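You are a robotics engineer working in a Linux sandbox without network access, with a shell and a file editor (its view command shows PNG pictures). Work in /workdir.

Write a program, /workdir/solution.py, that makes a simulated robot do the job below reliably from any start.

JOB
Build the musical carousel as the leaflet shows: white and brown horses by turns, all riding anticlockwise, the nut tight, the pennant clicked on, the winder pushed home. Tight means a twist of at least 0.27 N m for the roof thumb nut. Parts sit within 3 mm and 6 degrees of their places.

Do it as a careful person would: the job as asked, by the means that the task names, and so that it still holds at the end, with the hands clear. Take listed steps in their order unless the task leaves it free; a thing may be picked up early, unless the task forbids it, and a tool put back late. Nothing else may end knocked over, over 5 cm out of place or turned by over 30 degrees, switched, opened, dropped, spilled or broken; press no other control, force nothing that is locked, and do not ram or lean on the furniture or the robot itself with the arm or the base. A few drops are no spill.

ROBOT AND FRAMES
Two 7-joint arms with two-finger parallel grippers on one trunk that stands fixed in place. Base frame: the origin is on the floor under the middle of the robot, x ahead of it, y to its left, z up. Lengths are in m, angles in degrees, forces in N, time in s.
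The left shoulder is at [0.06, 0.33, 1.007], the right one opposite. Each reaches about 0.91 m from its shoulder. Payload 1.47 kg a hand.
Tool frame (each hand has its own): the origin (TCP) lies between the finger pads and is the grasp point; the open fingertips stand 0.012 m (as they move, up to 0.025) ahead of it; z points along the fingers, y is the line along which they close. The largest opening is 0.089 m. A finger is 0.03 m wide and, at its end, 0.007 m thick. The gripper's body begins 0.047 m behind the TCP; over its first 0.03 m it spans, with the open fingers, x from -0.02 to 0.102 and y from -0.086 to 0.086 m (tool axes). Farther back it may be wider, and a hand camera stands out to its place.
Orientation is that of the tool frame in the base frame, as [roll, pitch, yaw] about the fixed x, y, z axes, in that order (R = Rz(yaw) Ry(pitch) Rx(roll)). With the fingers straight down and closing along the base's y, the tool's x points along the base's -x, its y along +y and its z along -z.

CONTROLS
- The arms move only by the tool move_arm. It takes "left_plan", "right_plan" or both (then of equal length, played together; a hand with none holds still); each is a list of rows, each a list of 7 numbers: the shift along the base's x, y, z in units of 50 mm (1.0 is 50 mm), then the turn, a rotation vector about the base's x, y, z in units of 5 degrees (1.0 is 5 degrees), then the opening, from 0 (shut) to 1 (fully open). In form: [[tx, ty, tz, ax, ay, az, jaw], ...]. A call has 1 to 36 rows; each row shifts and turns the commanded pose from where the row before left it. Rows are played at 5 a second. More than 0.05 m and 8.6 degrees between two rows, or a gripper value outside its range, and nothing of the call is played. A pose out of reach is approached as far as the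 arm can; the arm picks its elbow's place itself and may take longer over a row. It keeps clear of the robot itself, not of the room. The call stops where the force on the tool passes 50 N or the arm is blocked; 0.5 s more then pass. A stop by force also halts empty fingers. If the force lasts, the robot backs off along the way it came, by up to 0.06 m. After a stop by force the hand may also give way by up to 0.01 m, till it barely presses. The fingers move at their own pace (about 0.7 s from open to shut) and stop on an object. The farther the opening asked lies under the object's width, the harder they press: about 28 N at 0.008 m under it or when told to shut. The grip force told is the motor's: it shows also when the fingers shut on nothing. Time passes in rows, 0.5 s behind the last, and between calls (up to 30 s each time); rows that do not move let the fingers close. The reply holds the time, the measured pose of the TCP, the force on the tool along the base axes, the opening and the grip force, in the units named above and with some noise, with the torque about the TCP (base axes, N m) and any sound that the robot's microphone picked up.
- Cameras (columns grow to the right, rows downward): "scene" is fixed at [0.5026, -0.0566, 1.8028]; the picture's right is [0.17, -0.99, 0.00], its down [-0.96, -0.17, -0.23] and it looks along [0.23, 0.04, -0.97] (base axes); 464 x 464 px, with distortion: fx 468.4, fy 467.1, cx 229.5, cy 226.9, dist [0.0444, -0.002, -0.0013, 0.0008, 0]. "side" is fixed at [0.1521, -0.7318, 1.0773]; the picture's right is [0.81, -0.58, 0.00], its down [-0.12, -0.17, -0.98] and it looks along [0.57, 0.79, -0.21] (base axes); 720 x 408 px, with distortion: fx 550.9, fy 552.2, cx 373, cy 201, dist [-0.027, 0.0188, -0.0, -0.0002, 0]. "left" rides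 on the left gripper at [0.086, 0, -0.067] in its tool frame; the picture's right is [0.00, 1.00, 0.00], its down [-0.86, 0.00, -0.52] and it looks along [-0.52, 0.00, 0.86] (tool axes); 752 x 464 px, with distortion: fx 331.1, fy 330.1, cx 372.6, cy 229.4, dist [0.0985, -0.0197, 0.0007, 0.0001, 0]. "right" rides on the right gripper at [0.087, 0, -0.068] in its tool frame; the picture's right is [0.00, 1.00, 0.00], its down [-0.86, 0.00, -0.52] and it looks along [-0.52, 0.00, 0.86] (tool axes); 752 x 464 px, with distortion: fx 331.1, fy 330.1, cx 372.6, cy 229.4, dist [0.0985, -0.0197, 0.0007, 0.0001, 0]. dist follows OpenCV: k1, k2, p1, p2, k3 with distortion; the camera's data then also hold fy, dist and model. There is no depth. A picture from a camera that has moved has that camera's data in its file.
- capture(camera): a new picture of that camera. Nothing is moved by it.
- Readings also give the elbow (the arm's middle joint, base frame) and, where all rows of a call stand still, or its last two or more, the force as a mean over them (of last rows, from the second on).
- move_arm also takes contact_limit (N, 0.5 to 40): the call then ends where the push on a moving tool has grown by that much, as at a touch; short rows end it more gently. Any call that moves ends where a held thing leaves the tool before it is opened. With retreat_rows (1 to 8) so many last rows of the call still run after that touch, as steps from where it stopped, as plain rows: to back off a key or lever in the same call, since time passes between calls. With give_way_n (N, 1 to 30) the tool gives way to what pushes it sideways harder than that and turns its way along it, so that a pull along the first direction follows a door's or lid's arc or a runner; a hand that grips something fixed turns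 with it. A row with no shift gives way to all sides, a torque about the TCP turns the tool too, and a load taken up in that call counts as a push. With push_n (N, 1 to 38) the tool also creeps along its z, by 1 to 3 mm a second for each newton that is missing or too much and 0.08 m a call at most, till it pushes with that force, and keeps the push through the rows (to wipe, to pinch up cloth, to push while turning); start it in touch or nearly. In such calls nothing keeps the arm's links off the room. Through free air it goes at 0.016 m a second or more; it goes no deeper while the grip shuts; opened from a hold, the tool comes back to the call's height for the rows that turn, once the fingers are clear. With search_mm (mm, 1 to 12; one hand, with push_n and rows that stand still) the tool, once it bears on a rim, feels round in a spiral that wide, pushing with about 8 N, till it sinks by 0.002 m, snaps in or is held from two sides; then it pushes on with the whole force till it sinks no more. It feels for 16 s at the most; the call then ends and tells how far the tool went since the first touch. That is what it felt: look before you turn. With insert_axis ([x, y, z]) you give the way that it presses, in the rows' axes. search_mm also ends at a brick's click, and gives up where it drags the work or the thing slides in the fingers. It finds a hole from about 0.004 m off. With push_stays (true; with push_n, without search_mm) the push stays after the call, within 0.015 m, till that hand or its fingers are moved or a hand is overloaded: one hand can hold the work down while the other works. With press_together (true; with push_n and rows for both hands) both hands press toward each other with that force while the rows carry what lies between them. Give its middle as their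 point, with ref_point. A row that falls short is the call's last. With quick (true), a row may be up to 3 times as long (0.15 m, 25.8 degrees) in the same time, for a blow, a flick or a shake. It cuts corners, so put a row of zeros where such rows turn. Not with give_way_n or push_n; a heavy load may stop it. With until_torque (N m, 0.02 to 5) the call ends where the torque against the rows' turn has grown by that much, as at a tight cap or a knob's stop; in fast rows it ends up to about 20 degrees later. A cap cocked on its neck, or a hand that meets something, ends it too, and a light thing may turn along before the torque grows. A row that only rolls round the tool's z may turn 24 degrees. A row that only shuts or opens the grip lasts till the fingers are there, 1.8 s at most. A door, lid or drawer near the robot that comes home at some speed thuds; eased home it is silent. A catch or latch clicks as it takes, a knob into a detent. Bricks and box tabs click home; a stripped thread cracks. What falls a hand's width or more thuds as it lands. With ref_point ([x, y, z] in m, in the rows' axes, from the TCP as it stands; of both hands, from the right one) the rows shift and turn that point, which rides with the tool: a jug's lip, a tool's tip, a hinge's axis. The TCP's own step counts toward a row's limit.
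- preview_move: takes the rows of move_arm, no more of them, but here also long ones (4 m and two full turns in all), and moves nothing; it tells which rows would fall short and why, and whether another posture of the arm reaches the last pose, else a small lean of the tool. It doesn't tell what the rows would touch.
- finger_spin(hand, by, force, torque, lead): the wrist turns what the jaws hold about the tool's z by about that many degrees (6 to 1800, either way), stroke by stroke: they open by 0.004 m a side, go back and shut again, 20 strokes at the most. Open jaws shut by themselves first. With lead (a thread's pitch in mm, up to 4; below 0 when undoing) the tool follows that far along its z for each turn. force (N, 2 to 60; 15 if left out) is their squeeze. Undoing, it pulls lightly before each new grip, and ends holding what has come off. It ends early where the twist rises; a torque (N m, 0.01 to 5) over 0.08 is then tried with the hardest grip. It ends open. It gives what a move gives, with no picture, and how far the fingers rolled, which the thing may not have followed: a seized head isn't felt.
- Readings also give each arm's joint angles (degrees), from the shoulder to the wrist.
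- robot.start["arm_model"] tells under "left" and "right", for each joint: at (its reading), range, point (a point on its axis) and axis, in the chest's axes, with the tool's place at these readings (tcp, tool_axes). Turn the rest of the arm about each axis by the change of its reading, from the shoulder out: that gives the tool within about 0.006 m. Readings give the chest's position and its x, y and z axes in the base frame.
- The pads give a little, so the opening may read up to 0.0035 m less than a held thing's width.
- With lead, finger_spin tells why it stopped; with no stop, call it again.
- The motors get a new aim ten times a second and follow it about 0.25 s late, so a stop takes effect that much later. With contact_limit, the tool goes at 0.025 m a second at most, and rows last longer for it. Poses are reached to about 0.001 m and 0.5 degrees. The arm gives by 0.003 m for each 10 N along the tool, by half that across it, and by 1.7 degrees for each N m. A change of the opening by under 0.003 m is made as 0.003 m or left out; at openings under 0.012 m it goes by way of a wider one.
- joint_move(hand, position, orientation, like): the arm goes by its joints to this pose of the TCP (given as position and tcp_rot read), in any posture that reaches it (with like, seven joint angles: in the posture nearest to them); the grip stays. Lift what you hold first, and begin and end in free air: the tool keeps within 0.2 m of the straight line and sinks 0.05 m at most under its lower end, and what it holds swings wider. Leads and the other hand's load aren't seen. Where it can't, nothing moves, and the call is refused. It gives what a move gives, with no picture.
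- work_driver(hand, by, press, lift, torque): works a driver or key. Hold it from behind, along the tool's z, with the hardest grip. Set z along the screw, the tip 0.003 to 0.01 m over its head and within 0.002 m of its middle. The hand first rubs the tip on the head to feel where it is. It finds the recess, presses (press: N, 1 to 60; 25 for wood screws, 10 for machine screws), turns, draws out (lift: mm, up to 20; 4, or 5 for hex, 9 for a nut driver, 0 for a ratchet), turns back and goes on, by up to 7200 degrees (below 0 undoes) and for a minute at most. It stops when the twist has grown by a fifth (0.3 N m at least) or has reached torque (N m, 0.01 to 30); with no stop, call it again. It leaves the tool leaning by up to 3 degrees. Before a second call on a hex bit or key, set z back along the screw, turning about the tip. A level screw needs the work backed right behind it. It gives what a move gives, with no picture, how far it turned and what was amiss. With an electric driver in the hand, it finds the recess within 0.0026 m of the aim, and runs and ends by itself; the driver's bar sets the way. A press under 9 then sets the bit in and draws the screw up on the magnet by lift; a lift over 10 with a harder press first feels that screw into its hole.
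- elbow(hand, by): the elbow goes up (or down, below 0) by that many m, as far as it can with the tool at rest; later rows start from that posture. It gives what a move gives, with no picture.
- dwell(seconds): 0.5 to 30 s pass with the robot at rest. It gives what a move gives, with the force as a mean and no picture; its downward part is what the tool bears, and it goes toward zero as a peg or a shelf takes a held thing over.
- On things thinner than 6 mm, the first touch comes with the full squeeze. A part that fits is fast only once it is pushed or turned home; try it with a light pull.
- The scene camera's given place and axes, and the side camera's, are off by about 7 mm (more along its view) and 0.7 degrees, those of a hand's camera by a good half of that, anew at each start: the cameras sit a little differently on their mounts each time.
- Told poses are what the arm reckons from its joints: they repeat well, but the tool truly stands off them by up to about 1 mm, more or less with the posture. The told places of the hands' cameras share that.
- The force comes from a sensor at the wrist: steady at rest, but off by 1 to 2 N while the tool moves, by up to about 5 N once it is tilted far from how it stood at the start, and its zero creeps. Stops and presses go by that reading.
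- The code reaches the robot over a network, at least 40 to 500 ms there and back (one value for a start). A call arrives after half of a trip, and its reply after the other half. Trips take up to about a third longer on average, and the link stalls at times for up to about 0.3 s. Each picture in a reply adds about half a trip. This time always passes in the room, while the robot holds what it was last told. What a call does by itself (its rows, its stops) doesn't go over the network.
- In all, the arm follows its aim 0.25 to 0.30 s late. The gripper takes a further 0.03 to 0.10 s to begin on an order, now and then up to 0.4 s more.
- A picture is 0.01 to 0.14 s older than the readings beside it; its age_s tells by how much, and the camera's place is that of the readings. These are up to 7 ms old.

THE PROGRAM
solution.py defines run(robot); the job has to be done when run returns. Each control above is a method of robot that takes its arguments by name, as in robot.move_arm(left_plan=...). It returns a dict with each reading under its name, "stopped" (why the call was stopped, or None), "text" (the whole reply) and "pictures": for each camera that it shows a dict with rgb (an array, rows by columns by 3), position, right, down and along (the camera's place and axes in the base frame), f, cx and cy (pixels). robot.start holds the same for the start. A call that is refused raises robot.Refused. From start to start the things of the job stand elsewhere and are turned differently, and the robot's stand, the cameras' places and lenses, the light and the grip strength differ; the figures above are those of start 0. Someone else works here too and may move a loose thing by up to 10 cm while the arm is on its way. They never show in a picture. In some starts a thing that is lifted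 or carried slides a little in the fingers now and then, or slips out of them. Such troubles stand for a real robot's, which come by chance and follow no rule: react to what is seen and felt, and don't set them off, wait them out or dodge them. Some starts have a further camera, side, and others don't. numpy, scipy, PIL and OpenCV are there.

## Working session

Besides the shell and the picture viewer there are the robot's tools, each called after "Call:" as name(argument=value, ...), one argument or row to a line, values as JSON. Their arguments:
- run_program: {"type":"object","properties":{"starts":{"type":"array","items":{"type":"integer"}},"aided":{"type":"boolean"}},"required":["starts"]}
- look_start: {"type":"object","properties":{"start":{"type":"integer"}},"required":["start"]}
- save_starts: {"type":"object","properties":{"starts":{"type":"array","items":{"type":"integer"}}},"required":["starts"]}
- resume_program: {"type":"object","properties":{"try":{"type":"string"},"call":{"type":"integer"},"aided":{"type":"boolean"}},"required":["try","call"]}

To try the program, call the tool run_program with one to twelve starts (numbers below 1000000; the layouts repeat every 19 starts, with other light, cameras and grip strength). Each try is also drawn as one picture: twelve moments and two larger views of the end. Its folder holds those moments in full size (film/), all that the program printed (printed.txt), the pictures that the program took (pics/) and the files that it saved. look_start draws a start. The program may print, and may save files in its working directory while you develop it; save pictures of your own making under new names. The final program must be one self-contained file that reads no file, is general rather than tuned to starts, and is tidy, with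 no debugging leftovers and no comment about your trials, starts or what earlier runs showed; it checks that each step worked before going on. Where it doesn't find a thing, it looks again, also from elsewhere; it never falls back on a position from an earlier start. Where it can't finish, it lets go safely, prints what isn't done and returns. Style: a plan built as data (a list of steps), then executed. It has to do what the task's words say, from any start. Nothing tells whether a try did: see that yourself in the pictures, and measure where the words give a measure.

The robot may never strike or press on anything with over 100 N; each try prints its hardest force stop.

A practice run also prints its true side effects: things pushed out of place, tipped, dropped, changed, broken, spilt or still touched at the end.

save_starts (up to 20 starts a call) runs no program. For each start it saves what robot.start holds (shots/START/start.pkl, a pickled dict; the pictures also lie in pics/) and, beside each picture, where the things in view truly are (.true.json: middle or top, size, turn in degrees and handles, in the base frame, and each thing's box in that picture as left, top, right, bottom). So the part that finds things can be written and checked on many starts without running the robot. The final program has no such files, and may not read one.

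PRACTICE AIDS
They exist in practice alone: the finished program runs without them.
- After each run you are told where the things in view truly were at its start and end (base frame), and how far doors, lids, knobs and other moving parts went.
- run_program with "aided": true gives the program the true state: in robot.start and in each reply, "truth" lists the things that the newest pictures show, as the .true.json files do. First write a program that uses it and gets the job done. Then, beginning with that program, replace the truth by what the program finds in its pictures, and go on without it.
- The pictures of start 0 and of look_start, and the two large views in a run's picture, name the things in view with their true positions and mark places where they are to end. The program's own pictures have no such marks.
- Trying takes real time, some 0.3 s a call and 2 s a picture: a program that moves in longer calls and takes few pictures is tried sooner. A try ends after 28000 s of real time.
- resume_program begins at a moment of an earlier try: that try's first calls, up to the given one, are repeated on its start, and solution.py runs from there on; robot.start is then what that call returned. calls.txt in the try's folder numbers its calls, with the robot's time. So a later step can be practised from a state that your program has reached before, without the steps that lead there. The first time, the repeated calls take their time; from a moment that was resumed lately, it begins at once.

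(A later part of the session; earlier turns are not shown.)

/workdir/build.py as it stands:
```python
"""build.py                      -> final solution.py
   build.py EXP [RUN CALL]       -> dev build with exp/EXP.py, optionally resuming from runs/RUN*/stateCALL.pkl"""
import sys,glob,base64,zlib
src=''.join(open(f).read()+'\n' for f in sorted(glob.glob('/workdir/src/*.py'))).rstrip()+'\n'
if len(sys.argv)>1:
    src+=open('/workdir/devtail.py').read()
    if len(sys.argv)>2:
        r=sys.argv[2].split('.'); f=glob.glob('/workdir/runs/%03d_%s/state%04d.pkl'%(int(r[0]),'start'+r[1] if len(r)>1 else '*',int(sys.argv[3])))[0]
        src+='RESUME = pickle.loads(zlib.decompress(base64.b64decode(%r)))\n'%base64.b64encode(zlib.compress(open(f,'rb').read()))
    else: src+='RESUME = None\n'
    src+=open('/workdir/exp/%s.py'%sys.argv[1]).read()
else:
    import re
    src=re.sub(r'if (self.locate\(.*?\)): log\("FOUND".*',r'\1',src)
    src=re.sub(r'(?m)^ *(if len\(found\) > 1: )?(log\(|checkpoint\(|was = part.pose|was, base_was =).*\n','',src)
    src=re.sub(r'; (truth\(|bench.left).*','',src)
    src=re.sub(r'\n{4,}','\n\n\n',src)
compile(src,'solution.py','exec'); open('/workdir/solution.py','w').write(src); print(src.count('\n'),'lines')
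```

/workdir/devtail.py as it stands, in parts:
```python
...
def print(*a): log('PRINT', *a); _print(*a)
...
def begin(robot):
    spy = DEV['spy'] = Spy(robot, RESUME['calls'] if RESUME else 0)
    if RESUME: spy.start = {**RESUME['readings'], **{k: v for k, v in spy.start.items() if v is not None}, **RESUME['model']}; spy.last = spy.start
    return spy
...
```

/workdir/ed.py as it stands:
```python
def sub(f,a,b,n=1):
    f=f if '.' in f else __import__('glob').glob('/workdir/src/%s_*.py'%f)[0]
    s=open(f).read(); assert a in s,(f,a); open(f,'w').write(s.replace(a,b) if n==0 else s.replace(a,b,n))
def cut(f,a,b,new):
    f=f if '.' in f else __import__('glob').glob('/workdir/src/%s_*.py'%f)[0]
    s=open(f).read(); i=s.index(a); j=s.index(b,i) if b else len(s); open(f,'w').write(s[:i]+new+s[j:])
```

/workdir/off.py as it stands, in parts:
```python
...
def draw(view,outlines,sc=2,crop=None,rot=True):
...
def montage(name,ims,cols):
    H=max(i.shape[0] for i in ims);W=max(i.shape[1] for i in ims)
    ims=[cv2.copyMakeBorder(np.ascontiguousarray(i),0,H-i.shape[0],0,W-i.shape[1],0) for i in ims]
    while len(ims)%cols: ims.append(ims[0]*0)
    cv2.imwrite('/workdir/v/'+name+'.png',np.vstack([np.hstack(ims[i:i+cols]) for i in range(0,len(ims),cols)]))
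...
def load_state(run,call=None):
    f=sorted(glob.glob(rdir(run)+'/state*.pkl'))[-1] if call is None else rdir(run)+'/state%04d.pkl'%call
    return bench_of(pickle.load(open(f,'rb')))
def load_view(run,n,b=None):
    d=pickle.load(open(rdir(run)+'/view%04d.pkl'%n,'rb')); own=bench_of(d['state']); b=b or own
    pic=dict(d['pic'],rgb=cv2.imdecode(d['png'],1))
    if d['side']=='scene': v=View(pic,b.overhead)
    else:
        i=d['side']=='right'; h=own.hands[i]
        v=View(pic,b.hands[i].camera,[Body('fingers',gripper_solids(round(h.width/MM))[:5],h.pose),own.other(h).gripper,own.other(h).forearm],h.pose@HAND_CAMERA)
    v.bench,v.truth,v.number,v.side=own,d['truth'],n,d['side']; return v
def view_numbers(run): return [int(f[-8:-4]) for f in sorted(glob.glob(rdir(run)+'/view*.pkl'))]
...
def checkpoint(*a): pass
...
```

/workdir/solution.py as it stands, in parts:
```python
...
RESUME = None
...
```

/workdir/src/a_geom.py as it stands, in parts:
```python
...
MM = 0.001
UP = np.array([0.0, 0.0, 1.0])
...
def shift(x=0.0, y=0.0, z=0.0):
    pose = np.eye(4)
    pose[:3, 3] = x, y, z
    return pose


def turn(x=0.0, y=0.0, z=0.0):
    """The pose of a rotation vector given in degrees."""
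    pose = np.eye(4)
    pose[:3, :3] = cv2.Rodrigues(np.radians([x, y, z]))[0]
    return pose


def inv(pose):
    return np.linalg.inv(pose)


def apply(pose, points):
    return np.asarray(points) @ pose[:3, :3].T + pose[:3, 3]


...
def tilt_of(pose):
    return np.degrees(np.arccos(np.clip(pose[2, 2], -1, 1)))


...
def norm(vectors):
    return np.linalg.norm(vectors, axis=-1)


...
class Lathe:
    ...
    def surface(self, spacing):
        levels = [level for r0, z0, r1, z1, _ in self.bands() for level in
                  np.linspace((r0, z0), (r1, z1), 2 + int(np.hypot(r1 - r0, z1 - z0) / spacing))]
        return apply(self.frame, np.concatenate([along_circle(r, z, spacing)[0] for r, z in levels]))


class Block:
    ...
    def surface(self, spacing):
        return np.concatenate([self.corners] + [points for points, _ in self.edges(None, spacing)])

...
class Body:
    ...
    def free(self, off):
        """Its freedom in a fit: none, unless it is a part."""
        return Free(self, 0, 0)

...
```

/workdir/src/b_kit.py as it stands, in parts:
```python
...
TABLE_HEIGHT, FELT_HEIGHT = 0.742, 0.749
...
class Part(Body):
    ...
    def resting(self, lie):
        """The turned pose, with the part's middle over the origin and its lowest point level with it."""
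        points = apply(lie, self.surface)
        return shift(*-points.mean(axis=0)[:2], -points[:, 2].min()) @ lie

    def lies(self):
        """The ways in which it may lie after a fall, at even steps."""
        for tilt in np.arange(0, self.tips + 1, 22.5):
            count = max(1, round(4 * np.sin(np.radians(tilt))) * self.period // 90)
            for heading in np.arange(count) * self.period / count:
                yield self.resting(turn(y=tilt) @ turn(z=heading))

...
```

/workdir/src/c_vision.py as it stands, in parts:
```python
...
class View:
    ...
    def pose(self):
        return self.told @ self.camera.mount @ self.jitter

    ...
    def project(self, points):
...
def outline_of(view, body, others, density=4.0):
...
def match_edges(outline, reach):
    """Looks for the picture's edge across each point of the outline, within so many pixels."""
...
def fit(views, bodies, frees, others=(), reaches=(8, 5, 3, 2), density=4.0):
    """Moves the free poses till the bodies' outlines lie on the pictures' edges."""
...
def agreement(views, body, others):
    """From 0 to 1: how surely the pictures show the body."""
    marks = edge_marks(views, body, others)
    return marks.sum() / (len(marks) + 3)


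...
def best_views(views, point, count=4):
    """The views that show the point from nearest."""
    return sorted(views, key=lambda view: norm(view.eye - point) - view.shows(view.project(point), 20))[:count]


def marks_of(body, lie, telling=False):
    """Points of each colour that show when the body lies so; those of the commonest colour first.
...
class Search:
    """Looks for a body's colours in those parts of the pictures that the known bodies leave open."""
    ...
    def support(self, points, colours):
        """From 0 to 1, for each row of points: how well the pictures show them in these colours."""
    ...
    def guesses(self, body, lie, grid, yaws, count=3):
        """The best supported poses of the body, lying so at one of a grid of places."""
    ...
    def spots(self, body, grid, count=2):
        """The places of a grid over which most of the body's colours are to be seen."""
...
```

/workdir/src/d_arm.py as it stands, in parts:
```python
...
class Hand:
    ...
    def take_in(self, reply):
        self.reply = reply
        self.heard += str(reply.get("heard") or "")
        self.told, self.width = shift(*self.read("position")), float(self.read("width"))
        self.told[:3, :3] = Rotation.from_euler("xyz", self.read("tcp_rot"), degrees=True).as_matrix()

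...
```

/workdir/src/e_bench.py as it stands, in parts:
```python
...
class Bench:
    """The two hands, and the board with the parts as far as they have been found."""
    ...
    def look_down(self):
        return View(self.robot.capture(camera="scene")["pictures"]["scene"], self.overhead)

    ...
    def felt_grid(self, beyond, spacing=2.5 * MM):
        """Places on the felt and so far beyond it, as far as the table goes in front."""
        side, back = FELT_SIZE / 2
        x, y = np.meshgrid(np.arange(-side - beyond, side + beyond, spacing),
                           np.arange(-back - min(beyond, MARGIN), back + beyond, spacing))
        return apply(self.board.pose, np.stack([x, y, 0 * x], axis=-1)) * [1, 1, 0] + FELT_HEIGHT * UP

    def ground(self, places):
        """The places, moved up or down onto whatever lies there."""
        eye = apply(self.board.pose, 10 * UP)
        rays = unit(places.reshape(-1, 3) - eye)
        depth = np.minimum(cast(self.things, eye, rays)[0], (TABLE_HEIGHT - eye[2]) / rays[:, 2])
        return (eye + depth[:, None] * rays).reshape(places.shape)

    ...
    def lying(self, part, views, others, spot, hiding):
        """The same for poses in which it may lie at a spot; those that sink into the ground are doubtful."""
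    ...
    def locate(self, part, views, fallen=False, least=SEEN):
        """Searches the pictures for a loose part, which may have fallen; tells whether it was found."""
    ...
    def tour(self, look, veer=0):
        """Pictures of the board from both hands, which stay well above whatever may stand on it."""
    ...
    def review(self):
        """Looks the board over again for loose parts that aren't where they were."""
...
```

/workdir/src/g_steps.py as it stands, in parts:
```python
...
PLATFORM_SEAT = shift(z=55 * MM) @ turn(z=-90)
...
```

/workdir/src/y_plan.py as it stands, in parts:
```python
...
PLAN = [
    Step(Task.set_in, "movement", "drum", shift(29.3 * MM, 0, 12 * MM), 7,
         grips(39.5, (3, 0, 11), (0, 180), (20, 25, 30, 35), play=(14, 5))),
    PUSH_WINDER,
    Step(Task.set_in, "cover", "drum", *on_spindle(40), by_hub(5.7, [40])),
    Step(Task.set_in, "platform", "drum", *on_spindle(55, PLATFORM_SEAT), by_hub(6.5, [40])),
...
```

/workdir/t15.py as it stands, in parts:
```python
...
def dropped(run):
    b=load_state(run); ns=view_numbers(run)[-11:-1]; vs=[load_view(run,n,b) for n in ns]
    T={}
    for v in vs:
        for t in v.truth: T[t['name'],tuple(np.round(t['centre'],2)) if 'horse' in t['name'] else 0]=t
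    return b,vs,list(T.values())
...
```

```bash
cd /workdir && cat > exp/look.py <<'E'
@guarded
def run(robot):
    RESUME['calls'] = 709
    spy = begin(robot); bench = Bench(spy)
    for hand in bench.hands:
        hand.take_in(spy.start); hand.opening = hand.width
    drum = bench.parts['drum']; drum.pose = shift(0, 0.002) @ drum.pose
    for st in PLAN[:8]:
        p = bench.parts[st.part]; p.parent, p.local = bench.parts[st.base], st.seat
    bench.parts['platform'].local = PLATFORM_SEAT @ turn(z=90)
    bench.parts['column'].pose = None
    bench.tour(bench.look); bench.tour(bench.look, 35); bench.look_down(); checkpoint('toured')
E
python build.py look 56.153 25
```

```text
2388 lines
```

Call:
resume_program(
  try="055_start153",
  call=709,
  aided=true,
)

```text
start 153: the program ran to its end; ended at 2419 s after 43 calls; force stops 0; side effects: none; picture: runs/057_start153/film.png
truly, at the start (base frame, m): carousel drum middle [0.707, 0.003, 0.854], turned -90.0 degrees; music movement middle [0.582, 0.17, 0.762], turned -90.0 degrees; drum cover middle [0.777, 0.284, 0.756], turned -90.0 degrees; carousel platform middle [0.617, 0.288, 0.758], turned -90.0 degrees; white carousel horse middle [0.578, -0.133, 0.797], turned -90.0 degrees; brown carousel horse middle [0.578, -0.223, 0.797], turned -90.0 degrees; white carousel horse middle [0.578, -0.313, 0.797], turned -90.0 degrees; brown carousel horse middle [0.643, -0.178, 0.797], turned -90.0 degrees; mirror column middle [0.641, -0.281, 0.792], turned -90.0 degrees; carousel roof middle [0.766, -0.271, 0.769], turned -90.0 degrees; carousel winder middle [0.657, 0.169, 0.764], turned -90.0 degrees; roof thumb nut middle [0.577, 0.095, 0.761], turned -90.0 degrees; carousel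 pennant middle [0.577, -0.042, 0.768], turned -90.0 degrees
truly, at the end (base frame, m): carousel drum middle [0.707, 0.005, 0.854], turned -90.0 degrees; music movement middle [0.707, -0.023, 0.774], turned -91.0 degrees; drum cover middle [0.707, 0.007, 0.796], turned -91.0 degrees; carousel platform middle [0.707, 0.007, 0.813], turned -91.0 degrees; white carousel horse middle [0.709, -0.038, 0.856], turned -2.0 degrees; brown carousel horse middle [0.664, 0.007, 0.856], turned -90.0 degrees; white carousel horse middle [0.706, 0.052, 0.856], turned 179.0 degrees; brown carousel horse middle [0.754, 0.007, 0.856], turned 87.0 degrees; mirror column middle [0.692, -0.191, 0.762], turned -9.0 degrees; carousel roof middle [0.767, -0.271, 0.769], turned -90.0 degrees; carousel winder middle [0.706, -0.067, 0.773], turned -90.0 degrees; roof thumb nut middle [0.577, 0.095, 0.761], turned -90.0 degrees; carousel pennant middle [0.577, -0.042, 0.768], turned -90.0 degrees
```

```bash
cd /workdir && cat t15.py | head -20; cat > t43.py <<'E'
"""why the lying column of 055.153 isn't found (views of replay 057)"""
from off import *
run='57.153'; b=load_state(run); ns=view_numbers(run); vs=[load_view(run,n,b) for n in ns]; p=b.parts['column']
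print(ns,[v.side[0] for v in vs]); x=[t for t in vs[-1].truth if 'column' in t['name']][0]; print(x)
views=[v for v in vs if v.side!='scene'][:int(sys.argv[1]) if len(sys.argv)>1 else 10]
others=b.things; hiding=others[1:]+[b.leaflet]
print('spots',[s*1000 for s in Search(views,hiding).spots(p,b.ground(b.felt_grid(0.08)),4)])
r=sorted(b.lying(p,views,others,np.array([0.692,-0.191,0.749]),hiding),key=lambda e:e[1]-e[0])
for s,d,T in r[:6]: p.pose=T; print('%.2f %.2f'%(s,d),p.middle*1000,tilt_of(T),T[:3,2])
sh=best_views(views,np.array([0.692,-0.191,0.762])); ims=[]
if r: p.pose=r[0][2]
for v in sh:
    c=v.project(np.array([0.692,-0.191,0.762])); os_=[]
    if r: o=outline_of(v,p,others,2.5); match_edges(o,2); os_=[o]
    ims.append(draw(v,os_,2,(c[0]-90,c[1]-90,c[0]+90,c[1]+90),False))
montage('x',ims,4)
E
python t43.py
```

```text
from off import *
def dropped(run):
    b=load_state(run); ns=view_numbers(run)[-11:-1]; vs=[load_view(run,n,b) for n in ns]
    T={}
    for v in vs:
        for t in v.truth: T[t['name'],tuple(np.round(t['centre'],2)) if 'horse' in t['name'] else 0]=t
    return b,vs,list(T.values())
if __name__=='__main__':
  ims=[]
  for s in range(24,34):
    b,vs,T=dropped('34.%d'%s)
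    print(s,[n[:9] for n,p in b.parts.items() if p.pose is None],*sorted({'%s t%d;'%(t['name'].split()[-1],t['tilt']) for t in T if t['tilt']>6 and 'leaflet' not in t['name']}))
    if s in (26,30,33): ims.append(draw(vs[5],[],0.8,(150,60,650,440)))
    if s in (24,31,32): ims.append(draw(vs[0],[],0.8,(150,0,650,380)))
  montage('a',ims,3)
[711, 713, 715, 717, 719, 722, 724, 726, 728, 730, 733, 735, 738, 740, 743, 745, 748, 750, 752] ['l', 'l', 'l', 'l', 'l', 'r', 'r', 'r', 'r', 'r', 'l', 'l', 'l', 'l', 'r', 'r', 'r', 'r', 's']
{'name': 'mirror column', 'centre': [0.692, -0.191, 0.762], 'size': [0.026, 0.026, 0.086], 'yaw': -9.0, 'tilt': 90, 'foot_top_z': [0.748, 0.776]}
spots [array([ 686.99, -210.52,  747.17]), array([ 704.51, -153.02,  747.17]), array([832.15, 197.01, 747.17]), array([772.11, 119.51, 747.17])]
0.27 0.05 [ 692.39 -194.45  778.97] 105.39998761103153 [ 0.13  0.96 -0.27]
0.24 0.05 [ 698.42 -195.28  776.31] 72.77863691966192 [ 0.07 -0.95  0.3 ]
0.15 0.05 [ 702.45 -234.79  795.91] 21.426945103103648 [-0.34  0.14  0.93]
0.12 0.05 [ 709.04 -208.76  790.13] 43.55709674150829 [-0.49  0.49  0.72]
0.09 0.08 [ 645.98 -160.33  790.91] 1.867582135069814 [-0.03  0.02  1.  ]
0.19 0.22 [ 719.27 -225.53  757.39] 94.98272939526856 [ 0.97  0.25 -0.09]
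```

View /workdir/v/x.png

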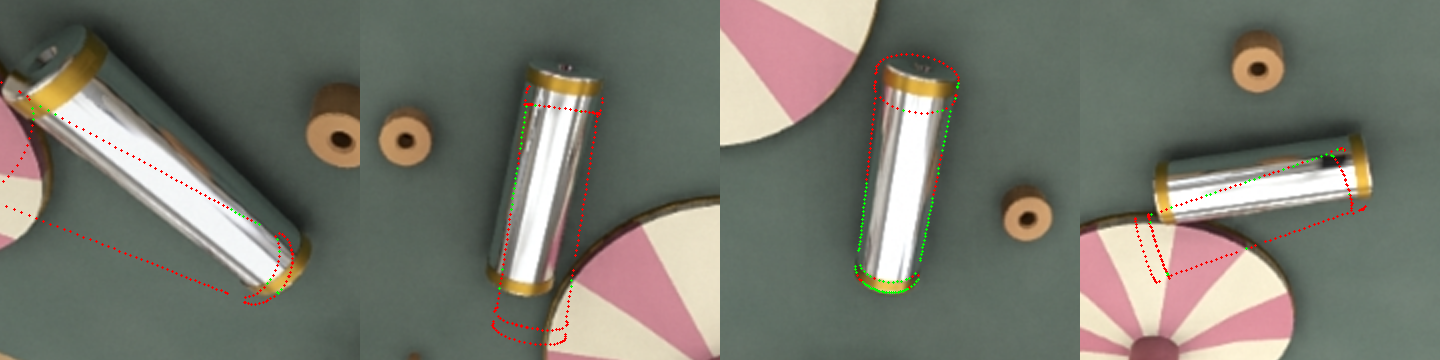

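```bash
cd /workdir && cat >> t43.py <<'E'
S=Search(sh,hiding); spot=np.array([0.692,-0.191,0.749]); x,y=np.meshgrid(*[np.arange(-0.05,0.05,2.5*MM)]*2); around=spot+np.stack([x,y,0*x],axis=-1)
for lie in p.lies():
    pts,cols=marks_of(p,lie)
    for s,T in S.guesses(p,lie,around,np.arange(0,360.,15),count=1):
        p.pose=T; print('lie %.0f'%tilt_of(lie),np.bincount(cols)[np.unique(cols)],np.unique(cols),'sup %.2f'%s,p.middle*1000,T[:3,2])
for yaw in (81,-99):
    lie=p.resting(turn(y=90)); p.pose=shift(*spot)@turn(z=yaw)@lie; p.fallen=True
    fit(sh,[p],[p.free(8)],others,(8,6,4),density=6); fit(sh,[p],[p.free(4)],others,(4,3,2))
    pts,cols=marks_of(p,lie); W=apply(p.pose@inv(lie),pts)
    print('true',yaw,'agree %.2f'%agreement(sh,p,others),p.middle*1000,p.pose[:3,2],'sup',S.support(W[None],cols),[S.support(W[None][:,cols==c],cols[cols==c]) for c in np.unique(cols)])
print(BRASS,SILVER,MIRROR)
E
python t43.py | tail -12; sed -n 75,160p src/c_vision.py
```

```text
0.12 0.05 [ 709.04 -208.76  790.13] 43.55709674150829 [-0.49  0.49  0.72]
0.09 0.08 [ 645.98 -160.33  790.91] 1.867582135069814 [-0.03  0.02  1.  ]
0.19 0.22 [ 719.27 -225.53  757.39] 94.98272939526856 [ 0.97  0.25 -0.09]
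lie 0 [10 22] [ 6 12] sup 0.45 [ 644.5  -161.    793.44] [0. 0. 1.]
lie 23 [ 9 17] [ 6 12] sup 0.49 [ 702.   -236.    794.88] [-0.33  0.19  0.92]
lie 45 [ 9 15] [ 6 12] sup 0.51 [ 714.5  -208.5   789.34] [-0.54  0.45  0.71]
lie 68 [12 12] [ 6 12] sup 0.49 [ 702.   -196.    777.65] [ 0.08 -0.92  0.38]
lie 90 [15  6] [ 6 12] sup 0.51 [ 719.5 -223.5  761.6] [0.97 0.26 0.  ]
lie 112 [17  3] [ 6 12] sup 0.31 [ 697.  -198.5  776.2] [ 0.24  0.89 -0.38]
true 81 agree 0.67 [ 691.82 -188.45  761.42] [ 0.16  0.99 -0.02] sup [0.45] [array([0.53], dtype=float32), array([0.27], dtype=float32)]
true -99 agree 0.66 [ 691.16 -192.24  761.38] [-0.16 -0.99  0.03] sup [0.46] [array([0.53], dtype=float32), array([0.23], dtype=float32)]
6 12 13
        red, green, blue = np.moveaxis(np.log(rgb + 4) - self.camera.felt, -1, 0)
        shades = np.stack([green, red - green, np.maximum(blue - green, -1)], axis=-1).astype(np.float32)
        shades[(rgb[..., 0] > 250) & (rgb[..., 1] > 235) & (rgb[..., 2] > 190)] = GLARE
        return shades


def sample(image, pixels):
    """The image's values at a grid of pixel positions."""
    return cv2.remap(image, pixels.astype(np.float32), None, cv2.INTER_LINEAR,
                     borderMode=cv2.BORDER_REPLICATE)


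@dataclass
class Outline:
    """Points on a body's visible edges, with the colours to be expected on both sides."""
    view: View
    body: Body
    points: np.ndarray
    normals: np.ndarray
    colours: np.ndarray
    found: np.ndarray = None
    weights: np.ndarray = None

    def misses(self):
        pixels = self.view.project(apply(self.body.pose, self.points))
        return ((self.found - pixels) * self.normals).sum(axis=1)


def outline_of(view, body, others, density=4.0):
    if not view.shows(view.project(apply(body.pose, body.surface[::5]))).any():
        return Outline(view, body, np.zeros((0, 3)), np.zeros((0, 2)), np.zeros((0, 2), int))
    eye = apply(inv(body.pose), view.eye)
    edges = [edge for solid in body.solids
             for edge in solid.edges(eye, density * norm(eye - solid.centre) / view.focal[0])]
    points, directions = (np.concatenate(column) for column in zip(*edges))
    pixels = view.project(apply(body.pose, points))
    ahead = view.project(apply(body.pose, points + 0.1 * MM * directions)) - pixels
    normals = unit(ahead[:, ::-1] * [1, -1])
    keep = view.shows(pixels, 6)
    points, pixels, normals = points[keep], pixels[keep], normals[keep]
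    if not len(points):
        return Outline(view, body, points, normals, np.zeros((0, 2), int))
    probes = pixels[:, None] + np.array([-2.0, -0.35, 0.35, 2.0])[:, None] * normals[:, None]
    scene = [body] + [b for b in others if b is not body] + view.fingers
    depth, colours, owners = (v.reshape(-1, 4) for v in cast(scene, view.eye, view.rays(probes)))
    depth = np.minimum(depth, 9.0)
    distance = norm(points - eye)
    keep = ((np.abs(depth[:, 1:3] - distance[:, None]).min(axis=1) < 0.03 * distance)
            & (depth[:, 1:3].min(axis=1) > 0.97 * distance)
            & (owners[:, 1:3] == 0).any(axis=1) & (colours != HIDDEN).all(axis=1)
            & (colours[:, 0] == colours[:, 1]) & (colours[:, 2] == colours[:, 3])
            & ((colours[:, 1] != colours[:, 2]) | (np.ptp(depth[:, 1:3], axis=1) > 8 * MM)))
    return Outline(view, body, points[keep], normals[keep], colours[keep, 1:3])


def match_edges(outline, reach):
    """Looks for the picture's edge across each point of the outline, within so many pixels."""
    view = outline.view
    pixels = view.project(apply(outline.body.pose, outline.points))
    steps = np.arange(-reach - 3, reach + 3.1, 0.5)
    grid = pixels[:, None] + steps[:, None] * outline.normals[:, None]
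    profiles = sample(view.image, grid)
    slope = 2 * norm(gaussian_filter1d(profiles, 1.2, axis=1, order=1))
    rows, inner = np.arange(len(pixels)), np.arange(6, len(steps) - 6)
    peaks = (slope[:, inner] >= slope[:, inner - 1]) & (slope[:, inner] > slope[:, inner + 1])
    quality = peaks * slope[:, inner] ** 2 / (slope[:, inner] ** 2 + 9.0 ** 2)
    shades = view.shades(gaussian_filter1d(profiles, 1.0, axis=1))
    for side, offset in enumerate((-4, 4)):
        own, other = outline.colours[:, side, None], outline.colours[:, 1 - side, None]
        telling = (own != other) & ~np.isin(other, (ANY, MIRROR, HOLE))
        beside = shades[:, inner + offset]
        quality *= (0.3 + 0.7 * likeness(beside, own)) * (1 - 0.5 * telling * likeness(beside, other))
    choice = (quality * np.exp(-0.5 * (steps[inner] / reach) ** 2)).argmax(axis=1)
    at = inner[choice]
    before, here, after = slope[rows, at - 1], slope[rows, at], slope[rows, at + 1]
    fine = np.clip(0.5 * (after - before) / np.maximum(2 * here - before - after, 1e-6), -0.5, 0.5)
    outline.found = pixels + (steps[at] + 0.5 * fine)[:, None] * outline.normals
    outline.weights = quality[rows, choice]


class Free:
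    """Lets a fit change a pose: a body's, a camera's mount or a view's jitter.

    The spreads (mm and degrees) say how far it may well be off, along and about the
    axes of `about`, a frame given relative to the pose.
    """
```

```bash
cd /workdir && grep -n "SILVER" src/*.py | cut -c1-120; cat > t44.py <<'E'
"""lying parts in recorded tours: t44.py NAME"""
from t15 import *
import off
log=lambda *a: None
off.log=log
def cases():
    b=load_state('57.153'); vs=[load_view('57.153',n,b) for n in view_numbers('57.153')]; T=vs[-1].truth
    yield '153a',b,vs[:10],T
    b.parts['column'].pose=None
    yield '153b',b,vs[10:18],T
    b.parts['column'].pose=None
    yield '153c',b,vs[:18],T
    for s in range(24,34): yield (s,*dropped('34.%d'%s))
for tag,b,vs,T in cases():
    for n,p in b.parts.items():
        if p.pose is None and any(w in n for w in sys.argv[1:]):
            t=time.time(); ok=b.locate(p,vs,fallen=True)
            if not ok: print(tag,n,'NONE'); continue
            c=apply(p.pose,(p.surface.min(0)+p.surface.max(0))/2); x=min([x for x in T if x['name'].endswith(n.split()[-1])],key=lambda x:norm(c-x['centre']))
            print(tag,n,'%.0fs'%(time.time()-t),p.fallen,'off',((c-x['centre'])*1000).round(1),'tilt %.0f/%d'%(tilt_of(p.pose),x['tilt']),'agree %.2f'%agreement(best_views(vs,p.middle),p,b.things),flush=True)
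E
python t44.py column
python - <<'E'
from ed import sub
sub('c','''        plain = ~np.isin(colour, (ANY, MIRROR, HOLE))
''','''        plain = ~np.isin(colour, (ANY, MIRROR, HOLE)) & ((colour != SILVER) | (tilt_of(lie) < 30))
''')
sub('c','''    Telling marks are those that show which way the body is turned.
''','''    Telling marks are those that show which way the body is turned.  A polished end looks silver only when it is up.
''')
E
echo ---; python t44.py column
```

```text
src/a_geom.py:78:(ANY, FELT, WOOD, PINK, CREAM, BLUE, BRASS, RED, WHITE, BROWN, NAVY, STEEL, SILVER, MIRROR,
src/b_kit.py:43:                 (12.3, 80, BRASS), (13, 80, BRASS), (13, 85.2, SILVER), (12.2, 86.1, SILVER),
src/c_vision.py:10:          STEEL: ((0.1, 0.19, 0.09), (0.45, 0.1, 0.04)), SILVER: ((0.6, 0.1, 0.09), (0.4, 0.06, 0.07)
153a column NONE
153b column NONE
153c column NONE
25 column 4s False off [-1.3  0.  -0.6] tilt 0/0 agree 0.69
26 column 4s False off [-0.7  0.6  0.5] tilt 0/0 agree 0.62
27 column 4s False off [ 0.5 -1.1 -0.4] tilt 0/0 agree 0.68
28 column 4s False off [ 0.7  1.1 -0.4] tilt 0/0 agree 0.52
29 column 5s False off [-0.2  0.5  0.6] tilt 0/0 agree 0.69
32 column 5s False off [-0.7 -0.2  0.3] tilt 0/0 agree 0.69
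33 column 5s False off [ 0.1  0.8 -0.1] tilt 0/0 agree 0.65
---
153a column NONE
153b column NONE
153c column NONE
25 column 4s False off [-1.3  0.  -0.6] tilt 0/0 agree 0.69
26 column 4s False off [-0.7  0.6  0.5] tilt 0/0 agree 0.62
27 column 4s False off [ 0.5 -1.1 -0.4] tilt 0/0 agree 0.68
28 column 4s False off [ 0.7  1.1 -0.4] tilt 0/0 agree 0.52
29 column 4s False off [-0.2  0.5  0.6] tilt 0/0 agree 0.69
32 column 4s False off [-0.7 -0.2  0.3] tilt 0/0 agree 0.69
33 column 4s False off [ 0.1  0.8 -0.1] tilt 0/0 agree 0.65
```

```bash
cd /workdir && python t43.py | tail -16; cat >> t43.py <<'E'
lie=p.resting(turn(y=90)); pts,cols=marks_of(p,lie); print((pts*1000).round(0).tolist())
E
python t43.py | tail -1
```

```text
[711, 713, 715, 717, 719, 722, 724, 726, 728, 730, 733, 735, 738, 740, 743, 745, 748, 750, 752] ['l', 'l', 'l', 'l', 'l', 'r', 'r', 'r', 'r', 'r', 'l', 'l', 'l', 'l', 'r', 'r', 'r', 'r', 's']
{'name': 'mirror column', 'centre': [0.692, -0.191, 0.762], 'size': [0.026, 0.026, 0.086], 'yaw': -9.0, 'tilt': 90, 'foot_top_z': [0.748, 0.776]}
spots [array([ 686.99, -210.52,  747.17]), array([ 704.51, -153.02,  747.17]), array([832.15, 197.01, 747.17]), array([772.11, 119.51, 747.17])]
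0.15 0.05 [ 702.45 -234.79  795.91] 21.426945103103648 [-0.34  0.14  0.93]
0.11 0.05 [ 726.59 -230.32  778.98] 113.49338833297078 [ 0.92 -0.04 -0.4 ]
0.09 0.08 [ 645.98 -160.33  790.91] 1.867582135069814 [-0.03  0.02  1.  ]
0.15 0.20 [ 721.26 -229.42  757.37] 93.80359210566964 [ 0.98  0.17 -0.07]
lie 0 [10 22] [ 6 12] sup 0.45 [ 644.5  -161.    793.44] [0. 0. 1.]
lie 23 [ 9 17] [ 6 12] sup 0.49 [ 702.   -236.    794.88] [-0.33  0.19  0.92]
lie 45 [9] [6] sup 0.03 [ 674.5  -233.5   789.34] [-0.12 -0.7   0.71]
lie 68 [12] [6] sup 0.04 [ 694.5  -236.    777.65] [ 0.53 -0.76  0.38]
lie 90 [15] [6] sup 0.54 [ 722.  -228.5  761.6] [0.98 0.17 0.  ]
lie 112 [17] [6] sup 0.23 [ 729.5 -231.   776.2] [ 0.92 -0.08 -0.38]
true 81 agree 0.67 [ 691.82 -188.45  761.42] [ 0.16  0.99 -0.02] sup [0.53] [array([0.53], dtype=float32)]
true -99 agree 0.66 [ 691.16 -192.24  761.38] [-0.16 -0.99  0.03] sup [0.53] [array([0.53], dtype=float32)]
6 12 13
[[-42.0, 8.0, 23.0], [-39.0, 7.0, 24.0], [-44.0, 4.0, 18.0], [40.0, 8.0, 23.0], [-44.0, 6.0, 13.0], [39.0, 13.0, 10.0], [-43.0, -3.0, 25.0], [-43.0, -13.0, 15.0], [-43.0, -9.0, 22.0], [-44.0, 7.0, 23.0], [36.0, -7.0, 23.0], [-44.0, 8.0, 20.0], [37.0, -12.0, 18.0], [38.0, -11.0, 19.0], [-42.0, 8.0, 23.0]]
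```

```bash
cd /workdir && python - <<'E'
from ed import sub
sub('c','''    def guesses(self, body, lie, grid, yaws, count=3):
        """The best supported poses of the body, lying so at one of a grid of places."""
''','''    def guesses(self, body, lie, grid, yaws, count=3, veers=()):
        """The best supported poses of the body, lying so at one of a grid of places; `veers` refine their yaws."""
''')
sub('c','yaws if count > 1 else turned[best] + np.arange(-5, 6, 5))','np.add(turned[best], veers) if veers else yaws)')
sub('e','''        guesses = [guess for drop in {0, round(spot[2] - FELT_HEIGHT, 2)} for lie in part.lies()
                   for guess in search.guesses(part, lie, around - drop * UP, np.arange(0, 360.0, 15), count=1)]
''','''        lies, yaws = list(part.lies()), np.arange(0, 360.0, 15)
        guesses = [guess for drop in {0, round(spot[2] - FELT_HEIGHT, 2)} for lie in lies
                   for guess in search.guesses(part, lie, around - drop * UP, yaws, min(4, 1 + 20 // len(lies)),
                                               veers=(-5, 0, 5))]
''')
E
python t43.py | grep -v "^lie\|^\[\|^{" ; python t44.py column
```

```text
spots [array([ 686.99, -210.52,  747.17]), array([ 704.51, -153.02,  747.17]), array([832.15, 197.01, 747.17]), array([772.11, 119.51, 747.17])]
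0.66 0.05 [ 691.16 -192.24  761.39] 88.58386074318499 [-0.16 -0.99  0.02]
0.21 0.05 [ 690.05 -186.69  788.77] 43.391753724722584 [-0.11 -0.68  0.73]
0.21 0.05 [ 701.93 -195.05  779.64] 69.0872067651661 [ 0.16 -0.92  0.36]
0.15 0.05 [ 694.84 -230.87  793.21] 0.4525051077026535 [-0.    0.01  1.  ]
0.15 0.05 [ 702.45 -234.79  795.91] 21.426945103103648 [-0.34  0.14  0.93]
0.13 0.06 [ 684.97 -172.28  791.94] 4.250785634976707 [-0.06 -0.04  1.  ]
true 81 agree 0.67 [ 691.82 -188.45  761.42] [ 0.16  0.99 -0.02] sup [0.53] [array([0.53], dtype=float32)]
true -99 agree 0.66 [ 691.16 -192.24  761.38] [-0.16 -0.99  0.03] sup [0.53] [array([0.53], dtype=float32)]
6 12 13
153a column 7s True off [-0.6  0.2 -0.4] tilt 89/90 agree 0.66
153b column 7s True off [-0.5  0.9 -1.2] tilt 89/90 agree 0.68
153c column 9s True off [-0.4  0.8 -0.5] tilt 89/90 agree 0.62
25 column 7s False off [-1.3  0.  -0.6] tilt 0/0 agree 0.69
26 column 7s False off [-0.7  0.6  0.5] tilt 0/0 agree 0.62
27 column 7s False off [ 0.5 -1.1 -0.4] tilt 0/0 agree 0.68
28 column 7s False off [ 0.7  1.1 -0.4] tilt 0/0 agree 0.52
29 column 8s False off [-0.2  0.5  0.6] tilt 0/0 agree 0.69
32 column 7s False off [-0.7 -0.2  0.3] tilt 0/0 agree 0.69
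33 column 7s False off [ 0.1  0.8 -0.1] tilt 0/0 agree 0.65
```

```bash
cd /workdir; (timeout 560 python t44.py nut pennant winder > v/h0.txt & timeout 560 python t44.py cover roof platform movement > v/h1.txt; wait); cat v/h0.txt v/h1.txt | cut -c1-90 | awk '/NONE/ || $NF<0.55 || /True/'; wc -l v/h0.txt v/h1.txt
cat > exp/rest.py <<'E'
_run = run
@guarded
def run(robot):
    RESUME['calls'] = 709
    spy = begin(robot)
    def survey(bench):
        for hand in bench.hands:
            hand.take_in(spy.start); hand.opening = hand.width
        drum = bench.parts['drum']; drum.pose = shift(0, 0.002) @ drum.pose
        for st in PLAN[:8]:
            p = bench.parts[st.part]; p.parent, p.local = bench.parts[st.base], st.seat
        bench.parts['platform'].local = PLATFORM_SEAT @ turn(z=90); bench.parts['platform'].wheeled = 90
        bench.parts['column'].pose = None
        bench.review()
    Bench.survey = survey
    PLAN[:], whole = PLAN[12:], PLAN[:]
    def survey2(bench):
        rest = PLAN[:]; PLAN[:] = whole; survey(bench); PLAN[:] = rest
    Bench.survey = survey2
    _run(spy); log('END cpu %.0f' % time.process_time())
E
python build.py rest 56.153 25
```

```text
24 winder 9s True off [ 0.2  0.8 -0. ] tilt 0/0 agree 0.67
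24 pennant 15s True off [ 0.4 -0.6  0.2] tilt 89/90 agree 0.66
25 pennant NONE
26 winder 9s True off [ 0.5  0.4 -0.2] tilt 0/180 agree 0.60
27 winder NONE
28 winder 9s True off [-1.1 -0.6 -0.6] tilt 1/0 agree 0.70
28 pennant 18s True off [-0.1  0.1 -0.2] tilt 89/89 agree 0.72
30 winder 9s True off [ 0.3  0.3 -1.1] tilt 1/180 agree 0.61
31 winder 9s True off [ 0.4 -0.   0.2] tilt 35/32 agree 0.49
32 winder 10s True off [-0.4  0.2 -0.5] tilt 2/0 agree 0.59
33 winder 13s True off [  78.5 -207.6   17.1] tilt 49/0 agree 0.48
31 movement 34s True off [ 1.2 -0.   0.2] tilt 116/111 agree 0.51
32 platform 11s True off [-0.1  0.6  0. ] tilt 6/6 agree 0.80
  25 v/h0.txt
   8 v/h1.txt
  33 total
2398 lines
```

Call:
resume_program(
  try="055_start153",
  call=709,
  aided=false,
)

```text
start 153: the program ran to its end; ended at 4012 s after 608 calls; force stops 0; side effects: none; picture: runs/058_start153/film.png
truly, at the start (base frame, m): carousel drum middle [0.707, 0.003, 0.854], turned -90.0 degrees; music movement middle [0.582, 0.17, 0.762], turned -90.0 degrees; drum cover middle [0.777, 0.284, 0.756], turned -90.0 degrees; carousel platform middle [0.617, 0.288, 0.758], turned -90.0 degrees; white carousel horse middle [0.578, -0.133, 0.797], turned -90.0 degrees; brown carousel horse middle [0.578, -0.223, 0.797], turned -90.0 degrees; white carousel horse middle [0.578, -0.313, 0.797], turned -90.0 degrees; brown carousel horse middle [0.643, -0.178, 0.797], turned -90.0 degrees; mirror column middle [0.641, -0.281, 0.792], turned -90.0 degrees; carousel roof middle [0.766, -0.271, 0.769], turned -90.0 degrees; carousel winder middle [0.657, 0.169, 0.764], turned -90.0 degrees; roof thumb nut middle [0.577, 0.095, 0.761], turned -90.0 degrees;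 carousel pennant middle [0.577, -0.042, 0.768], turned -90.0 degrees
truly, at the end (base frame, m): carousel drum middle [0.711, 0.004, 0.854], turned -92.0 degrees; drum cover middle [0.711, 0.006, 0.796], turned -92.0 degrees; carousel platform middle [0.711, 0.006, 0.813], turned -105.0 degrees; white carousel horse middle [0.701, -0.038, 0.856], turned -16.0 degrees; brown carousel horse middle [0.668, 0.015, 0.856], turned -115.0 degrees; white carousel horse middle [0.72, 0.048, 0.856], turned 166.0 degrees; brown carousel horse middle [0.756, -0.005, 0.856], turned 72.0 degrees; mirror column middle [0.712, 0.006, 0.865], turned -39.0 degrees; carousel roof middle [0.712, 0.006, 0.928], turned -92.0 degrees; carousel winder middle [0.709, -0.068, 0.773], turned -92.0 degrees; roof thumb nut middle [0.711, 0.006, 0.961], turned -87.0 degrees; carousel pennant middle [0.711, -0.001, 0.985], turned -92.0 degrees
Once more, since the column isn't where it was.
Once more, since the column didn't stay as it was set down.
Once more, since the column sticks short of its seat.
Once more, since the column didn't stay as it was set down.
The carousel is built.
```

```bash
cd /workdir; grep -v "capture" runs/058_start153/log.txt | grep -v "^ *#.* n[0-9]* *t" | grep -v "^REFIT\|^CHECKPOINT" | cut -c1-200 | sed -n 1,75p
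```

```text
LOCATE column 0.63/88 0.63/88 0.63/88
FOUND column [698.43 -148.25 759.97 | 87.80 -14.21 yaw -99.16]
STEP set down the column right heading 0 tilt 40 [-15.54 0.00 64.85 | 0.00 140.00 yaw 0.00]
TAKE column [-0.01 -0.01 0.00 | -0.01 0.02 yaw 0.00] err [-0.82 0.20 0.50 | 0.03 0.01 yaw 0.00] dru 83/53 roo 83/440 col 2/280 win 90/47 pen 90/42
PRINT Once more, since the column isn't where it was.
LEFT column [-1.17 0.86 -2.25 | -1.71 0.80 yaw -0.00] dru 88/342 cov 87/87 pla 87/448 roo 46/12 col 30/298 fwhor 82/263 swhor 67/471 fbhor 89/275 sbhor 81/463 win 78/78 nut 89/57 pen 82/71
LOCATE column 0.66/89 0.66/89 0.66/89
FOUND column [659.96 -289.30 760.22 | -87.95 14.46 yaw 80.70]
STEP set down the column right heading 0 tilt 60 [-16.25 0.00 68.61 | 0.00 120.00 yaw 0.00]
TAKE column [0.34 -0.07 -0.16 | -0.14 -0.35 yaw 0.00] err [-0.72 -0.51 0.22 | 0.04 0.04 yaw 0.02] roo 84/644 col 77/246
 #771 move_ r n7 {'contact_limit': 4} t2539 p[670.9 -222.8 778.1] r[179.9 -28.9 -99.1] F[-0.6 -0.4 0.5] T[0.12 -0.05 0.01] w39.4 g0 q[26 54 -11 70 -17 72 125]
SIGHT [-9.71 -0.17 1.71 | -0.26 10.42 yaw 0.01] base [0.00 -0.00 0.00 | 0.00 0.00 yaw -0.00] [0.79, 0.84, 0.81, 0.96]
 #786 move_ r n5 {'contact_limit': 2.5} t2570 p[642.2 -298.5 814.8] r[178.4 70.9 -91.3] F[-0.4 -1. 0.3] T[0.04 -0.02 -0.1 ] w25.2 g28 q[-35 56 23 83 48 79 48] STOP stopped in row 3 (right hand): touch
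AT [-0.13 -0.07 0.61 | 0.27 -0.54 yaw 0.26]
PRINT Once more, since the column didn't stay as it was set down.
LEFT column [0.67 0.15 1.99 | 0.09 1.20 yaw -0.01] dru 83/373 cov 75/95 pla 85/447 roo 39/11 col 36/338 fwhor 62/190 swhor 74/507 fbhor 85/316 sbhor 82/435 win 75/81 nut 82/55 pen 83/72
LOCATE column 0.71/90 0.70/89
FOUND column [611.49 -219.04 760.63 | 89.80 -10.40 yaw -96.61]
STEP set down the column right heading 0 tilt 50 [-17.94 0.00 68.31 | 0.00 130.00 yaw 0.00]
TAKE column [0.47 0.22 -0.25 | -0.34 -0.60 yaw 0.00] err [-0.96 0.35 -0.27 | 0.01 -0.06 yaw -0.07] roo 70/368 col 77/247
 #830 move_ r n8 {'contact_limit': 4} t2739 p[604.2 -285.2 778.2] r[-179.9 -40. 83.4] F[-0.5 -0.9 0.3] T[0.1 -0.06 -0.07] w39.1 g0 q[ -8 34 -1 108 53 54 -130]
SIGHT [-0.07 -0.42 0.93 | -0.38 -0.07 yaw 0.00] base [0.00 -0.00 0.00 | 0.00 0.00 yaw -0.00] [0.81, 0.0, 0.88, 0.94]
 #842 move_ r n6 {'contact_limit': 2.5} t2760 p[640.9 -263. 819.4] r[177.9 50.8 88.4] F[-1. -0.8 -0.2] T[0.12 -0.04 0.11] w25.2 g27 q[44 51 -30 83 -26 72 -56] STOP stopped in row 3 (right hand): touch
AT [1.28 1.30 4.08 | 1.00 -0.76 yaw 0.03]
 #843 move_ r n6 {'contact_limit': 2.5} t2761 p[640.9 -262.2 819.5] r[177.9 50.9 88.4] F[-1. -1.1 0.3] T[0.11 -0.05 0.12] w25.2 g28 q[44 51 -30 82 -26 72 -56] STOP stopped in row 2 (right hand): touch
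AT [0.60 1.30 4.21 | 1.00 -0.86 yaw 0.03]
 #844 move_ r n6 {'contact_limit': 2.5} t2762 p[640.9 -262.2 819.5] r[177.9 50.9 88.4] F[-0.8 -1.1 0.4] T[0.09 -0.03 0.09] w25.2 g28 q[44 51 -29 82 -26 72 -56] STOP stopped in row 3 (right hand): touc
AT [0.60 1.30 4.21 | 1.00 -0.86 yaw 0.03]
 #845 move_ r n6 {'contact_limit': 2.5} t2764 p[640.9 -262.2 819.5] r[177.9 50.9 88.4] F[-0.9 -1.1 0.5] T[0.11 -0.04 0.11] w25.2 g28 q[44 51 -29 82 -26 72 -56] STOP stopped in row 3 (right hand): touc
AT [0.60 1.30 4.21 | 1.00 -0.86 yaw 0.03]
 #846 move_ r n6 {'contact_limit': 2.5} t2765 p[640.8 -262.1 819.5] r[177.9 50.9 88.4] F[-1. -1.2 0.4] T[0.09 -0.04 0.11] w25.2 g28 q[44 51 -29 82 -26 72 -56] STOP stopped in row 2 (right hand): touch
AT [0.50 1.20 4.21 | 1.00 -0.86 yaw 0.03]
 #847 move_ r n6 {'contact_limit': 2.5} t2766 p[640.8 -262.1 819.5] r[177.9 50.9 88.4] F[-0.9 -1.2 0.5] T[0.11 -0.03 0.1 ] w25.2 g28 q[44 51 -29 82 -26 72 -56] STOP stopped in row 3 (right hand): touc
AT [0.50 1.20 4.21 | 1.00 -0.86 yaw 0.03]
 #849 move_ r n3 {'contact_limit': 4} t2769 p[641.6 -262.4 831.4] r[178. 50.9 88.5] F[-1.1 -0.8 -0.1] T[0.12 -0.05 0.13] w25.2 g28 q[44 50 -29 82 -26 73 -57]
 #851 move_ r n5 {'contact_limit': 4} t2776 p[603.3 -286. 779.7] r[179.7 -39.9 83.6] F[-0.6 -1.1 -0.2] T[0.12 -0.06 -0.08] w25.2 g28 q[-10 33 1 109 52 53 -130]
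PRINT Once more, since the column sticks short of its seat.
 #854 move_ r n12 {'contact_limit': 8} t2782 p[598.6 -324.6 825.8] r[179.7 -39.9 83.5] F[-0.8 -0.9 0.2] T[0.1 -0.09 -0.1 ] w33.3 g0 q[-12 28 -1 108 48 60 -128]
LEFT column [0.68 0.57 0.49 | 0.87 1.14 yaw -0.00] dru 85/367 cov 84/92 pla 85/437 roo 45/14 col 34/332 fwhor 57/190 swhor 80/511 fbhor 85/328 sbhor 80/434 win 73/86 nut 80/53 pen 81/74
LOCATE column 0.71/90 0.68/89
FOUND column [611.76 -228.65 760.60 | 89.76 -10.60 yaw -96.72]
STEP set down the column right heading 0 tilt 60 [-18.25 0.00 65.14 | 0.00 120.00 yaw 0.00]
TAKE column [0.23 0.12 -0.12 | -0.12 -0.24 yaw -0.00] err [-0.76 0.36 -0.22 | 0.02 -0.06 yaw -0.06] roo 71/361 col 72/237
 #889 move_ r n8 {'contact_limit': 4} t2931 p[604.6 -292.1 778.4] r[-180. -30.2 83.6] F[-0.6 -0.8 0.4] T[0.1 -0.07 -0.07] w40.1 g0 q[ 5 32 -12 109 50 51 -125]
SIGHT [-5.55 -0.93 1.28 | -0.67 6.24 yaw 0.00] base [0.00 -0.00 0.00 | 0.00 0.00 yaw -0.00] [0.86, 0.0, 0.85, 0.94]
 #900 move_ r n5 {'contact_limit': 2.5} t2949 p[640.7 -260.2 813.3] r[178.5 66.3 88.4] F[-2.6 -1.9 3.5] T[0.48 0.14 0.36] w25.2 g28 q[52 67 -42 72 -21 80 -58] STOP stopped in row 1 (right hand): touch
AT [-0.31 -0.68 2.58 | -0.09 -0.08 yaw -0.25]
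 #901 move_ r n5 {'contact_limit': 2.5} t2950 p[640.8 -260.1 813.4] r[178.5 66.3 88.5] F[-0.7 -1.2 0.9] T[0.27 -0.04 0.11] w25.2 g28 q[52 67 -42 72 -22 80 -58] STOP stopped in row 1 (right hand): touc
AT [-0.41 -0.55 2.68 | -0.09 -0.08 yaw -0.15]
 #902 move_ r n5 {'contact_limit': 2.5} t2951 p[640.8 -259.8 813.6] r[178.4 66.4 88.4] F[-0.3 -1.1 0.6] T[0.22 -0.01 0.08] w25.2 g28 q[52 67 -42 72 -22 80 -58] STOP stopped in row 1 (right hand): touc
AT [-0.60 -0.51 2.91 | -0.05 -0.18 yaw -0.15]
 #903 move_ r n5 {'contact_limit': 2.5} t2952 p[640.7 -259.8 813.7] r[178.4 66.4 88.3] F[-2.7 -1.4 2.9] T[0.43 0.12 0.36] w25.2 g28 q[52 67 -42 72 -22 80 -58] STOP stopped in row 1 (right hand): touch
AT [-0.60 -0.64 3.01 | -0.05 -0.18 yaw -0.25]
PRINT Once more, since the column didn't stay as it was set down.
 #910 move_ r n13 {'contact_limit': 8} t2965 p[641. -150.8 861.1] r[178.4 66.9 88.3] F[-1. -1.1 0.2] T[0.08 0. 0.15] w45.2 g0 q[48 80 -40 33 -19 107 -64]
  | the right wrist leant on something, up to 5 N
LEFT column [-0.36 -0.95 1.35 | -0.16 1.49 yaw -0.00] dru 86/362 cov 85/91 pla 89/425 roo 50/15 col 35/335 fwhor 76/213 swhor 78/526 fbhor 80/324 sbhor 76/402 win 75/80 nut 81/53 pen 82/72
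LOCATE column
LOCATE column 0.74/90 0.36/88
FOUND column [673.82 -251.89 760.91 | 90.16 7.03 yaw -85.54]
STEP set down the column right heading 0 tilt 40 [-16.28 0.00 76.63 | 0.00 140.00 yaw 0.00]
TAKE column [0.62 0.01 0.04 | 0.02 -0.73 yaw 0.00] err [-1.22 0.46 -0.36 | -0.01 -0.06 yaw -0.02] roo 66/569 col 70/275
 #966 move_ r n8 {'contact_limit': 4} t3200 p[679.2 -326.6 778.1] r[-179.9 -49.6 94.3] F[-0.4 -1.1 0.3] T[0.08 -0.05 -0.1 ] w39.4 g0 q[ -7 58 -14 69 58 85 -134]
SIGHT [-0.48 -0.39 0.66 | -0.34 0.36 yaw 0.00] base [0.00 -0.00 0.00 | 0.00 0.00 yaw -0.00] [0.71, 0.0, 0.89, 0.94]
 #978 move_ r n4 {'contact_limit': 2.5} t3219 p[637.5 -264.8 824.8] r[178.6 40.8 89.3] F[-1.1 -1. 0.8] T[0.12 -0.08 0.09] w25.2 g28 q[57 54 -51 90 0 62 -73] STOP stopped in row 2 (right hand): touch
AT [1.39 -1.78 0.20 | 0.77 -0.30 yaw 0.23]
DOWN column [641.94 -280.98 747.27 | -0.30 -0.77 yaw -89.78] dru 88/114 cov 81/26 pla 91/114 roo 64/442 col 76/277 fwhor 83/35 sbhor 66/10
STEP set in the column right heading 180 tilt 40 [5.50 -0.00 96.69 | -0.00 -140.00 yaw 180.00]
TAKE column [-0.51 0.16 0.01 | 0.00 -0.00 yaw 0.00] err [1.60 -0.04 -0.13 | -0.01 -0.13 yaw -0.12] dru 74/232 cov 86/67 pla 84/203 roo 67/467 col 79/266 fwhor 75/35 swhor 75/139 sbhor 78/110 win 80/20
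 #986 move_ r n7 {'contact_limit': 4} t3238 p[640.4 -284. 844.9] r[-178.6 39.7 -88.9] F[-0.5 -1. 0.3] T[0.11 -0.06 -0.08] w41.1 g0 q[26 44 -47 93 70 83 46]
SIGHT [-0.31 -0.47 0.28 | -0.43 -0.07 yaw -0.00] base [-0.34 -0.21 -0.00 | 0.00 0.00 yaw -0.33] [0.79, 0.91, 0.8, 0.91]
 #997 move_ r n6 {'contact_limit': 1.5} t3265 p[706.  1.5 1050. ] r[-179.1 40.2 -89.4] F[-0.5 -0.9 0.1] T[0.07 -0.06 -0.09] w25.5 g28 q[33 50 -41 47 70 87 93]
PECK [-0.23 0.05 132.58 | 0.26 0.00 yaw -0.10]
 #998 move_ r n15 {'contact_limit': 2.5} t3269 p[706.4 1.6 990.8] r[-179. 40.3 -89.4] F[-0.2 1.1 0.5] M[-0.12 1.01 0.36] T[0.17 -0.08 -0.09] w25.5 g28 q[37 51 -43 57 73 82 86]
 #999 move_ r n14 {'contact_limit': 2.5} t3272 p[706.6 2. 932.1] r[-179.1 40.2 -89.5] F[0.1 0.4 -0.5] M[0.42 1.19 0.19] T[0.1 -0.05 -0.08] w25.5 g28 q[39 53 -41 63 74 77 81] STOP stopped in row 14 (ri
```

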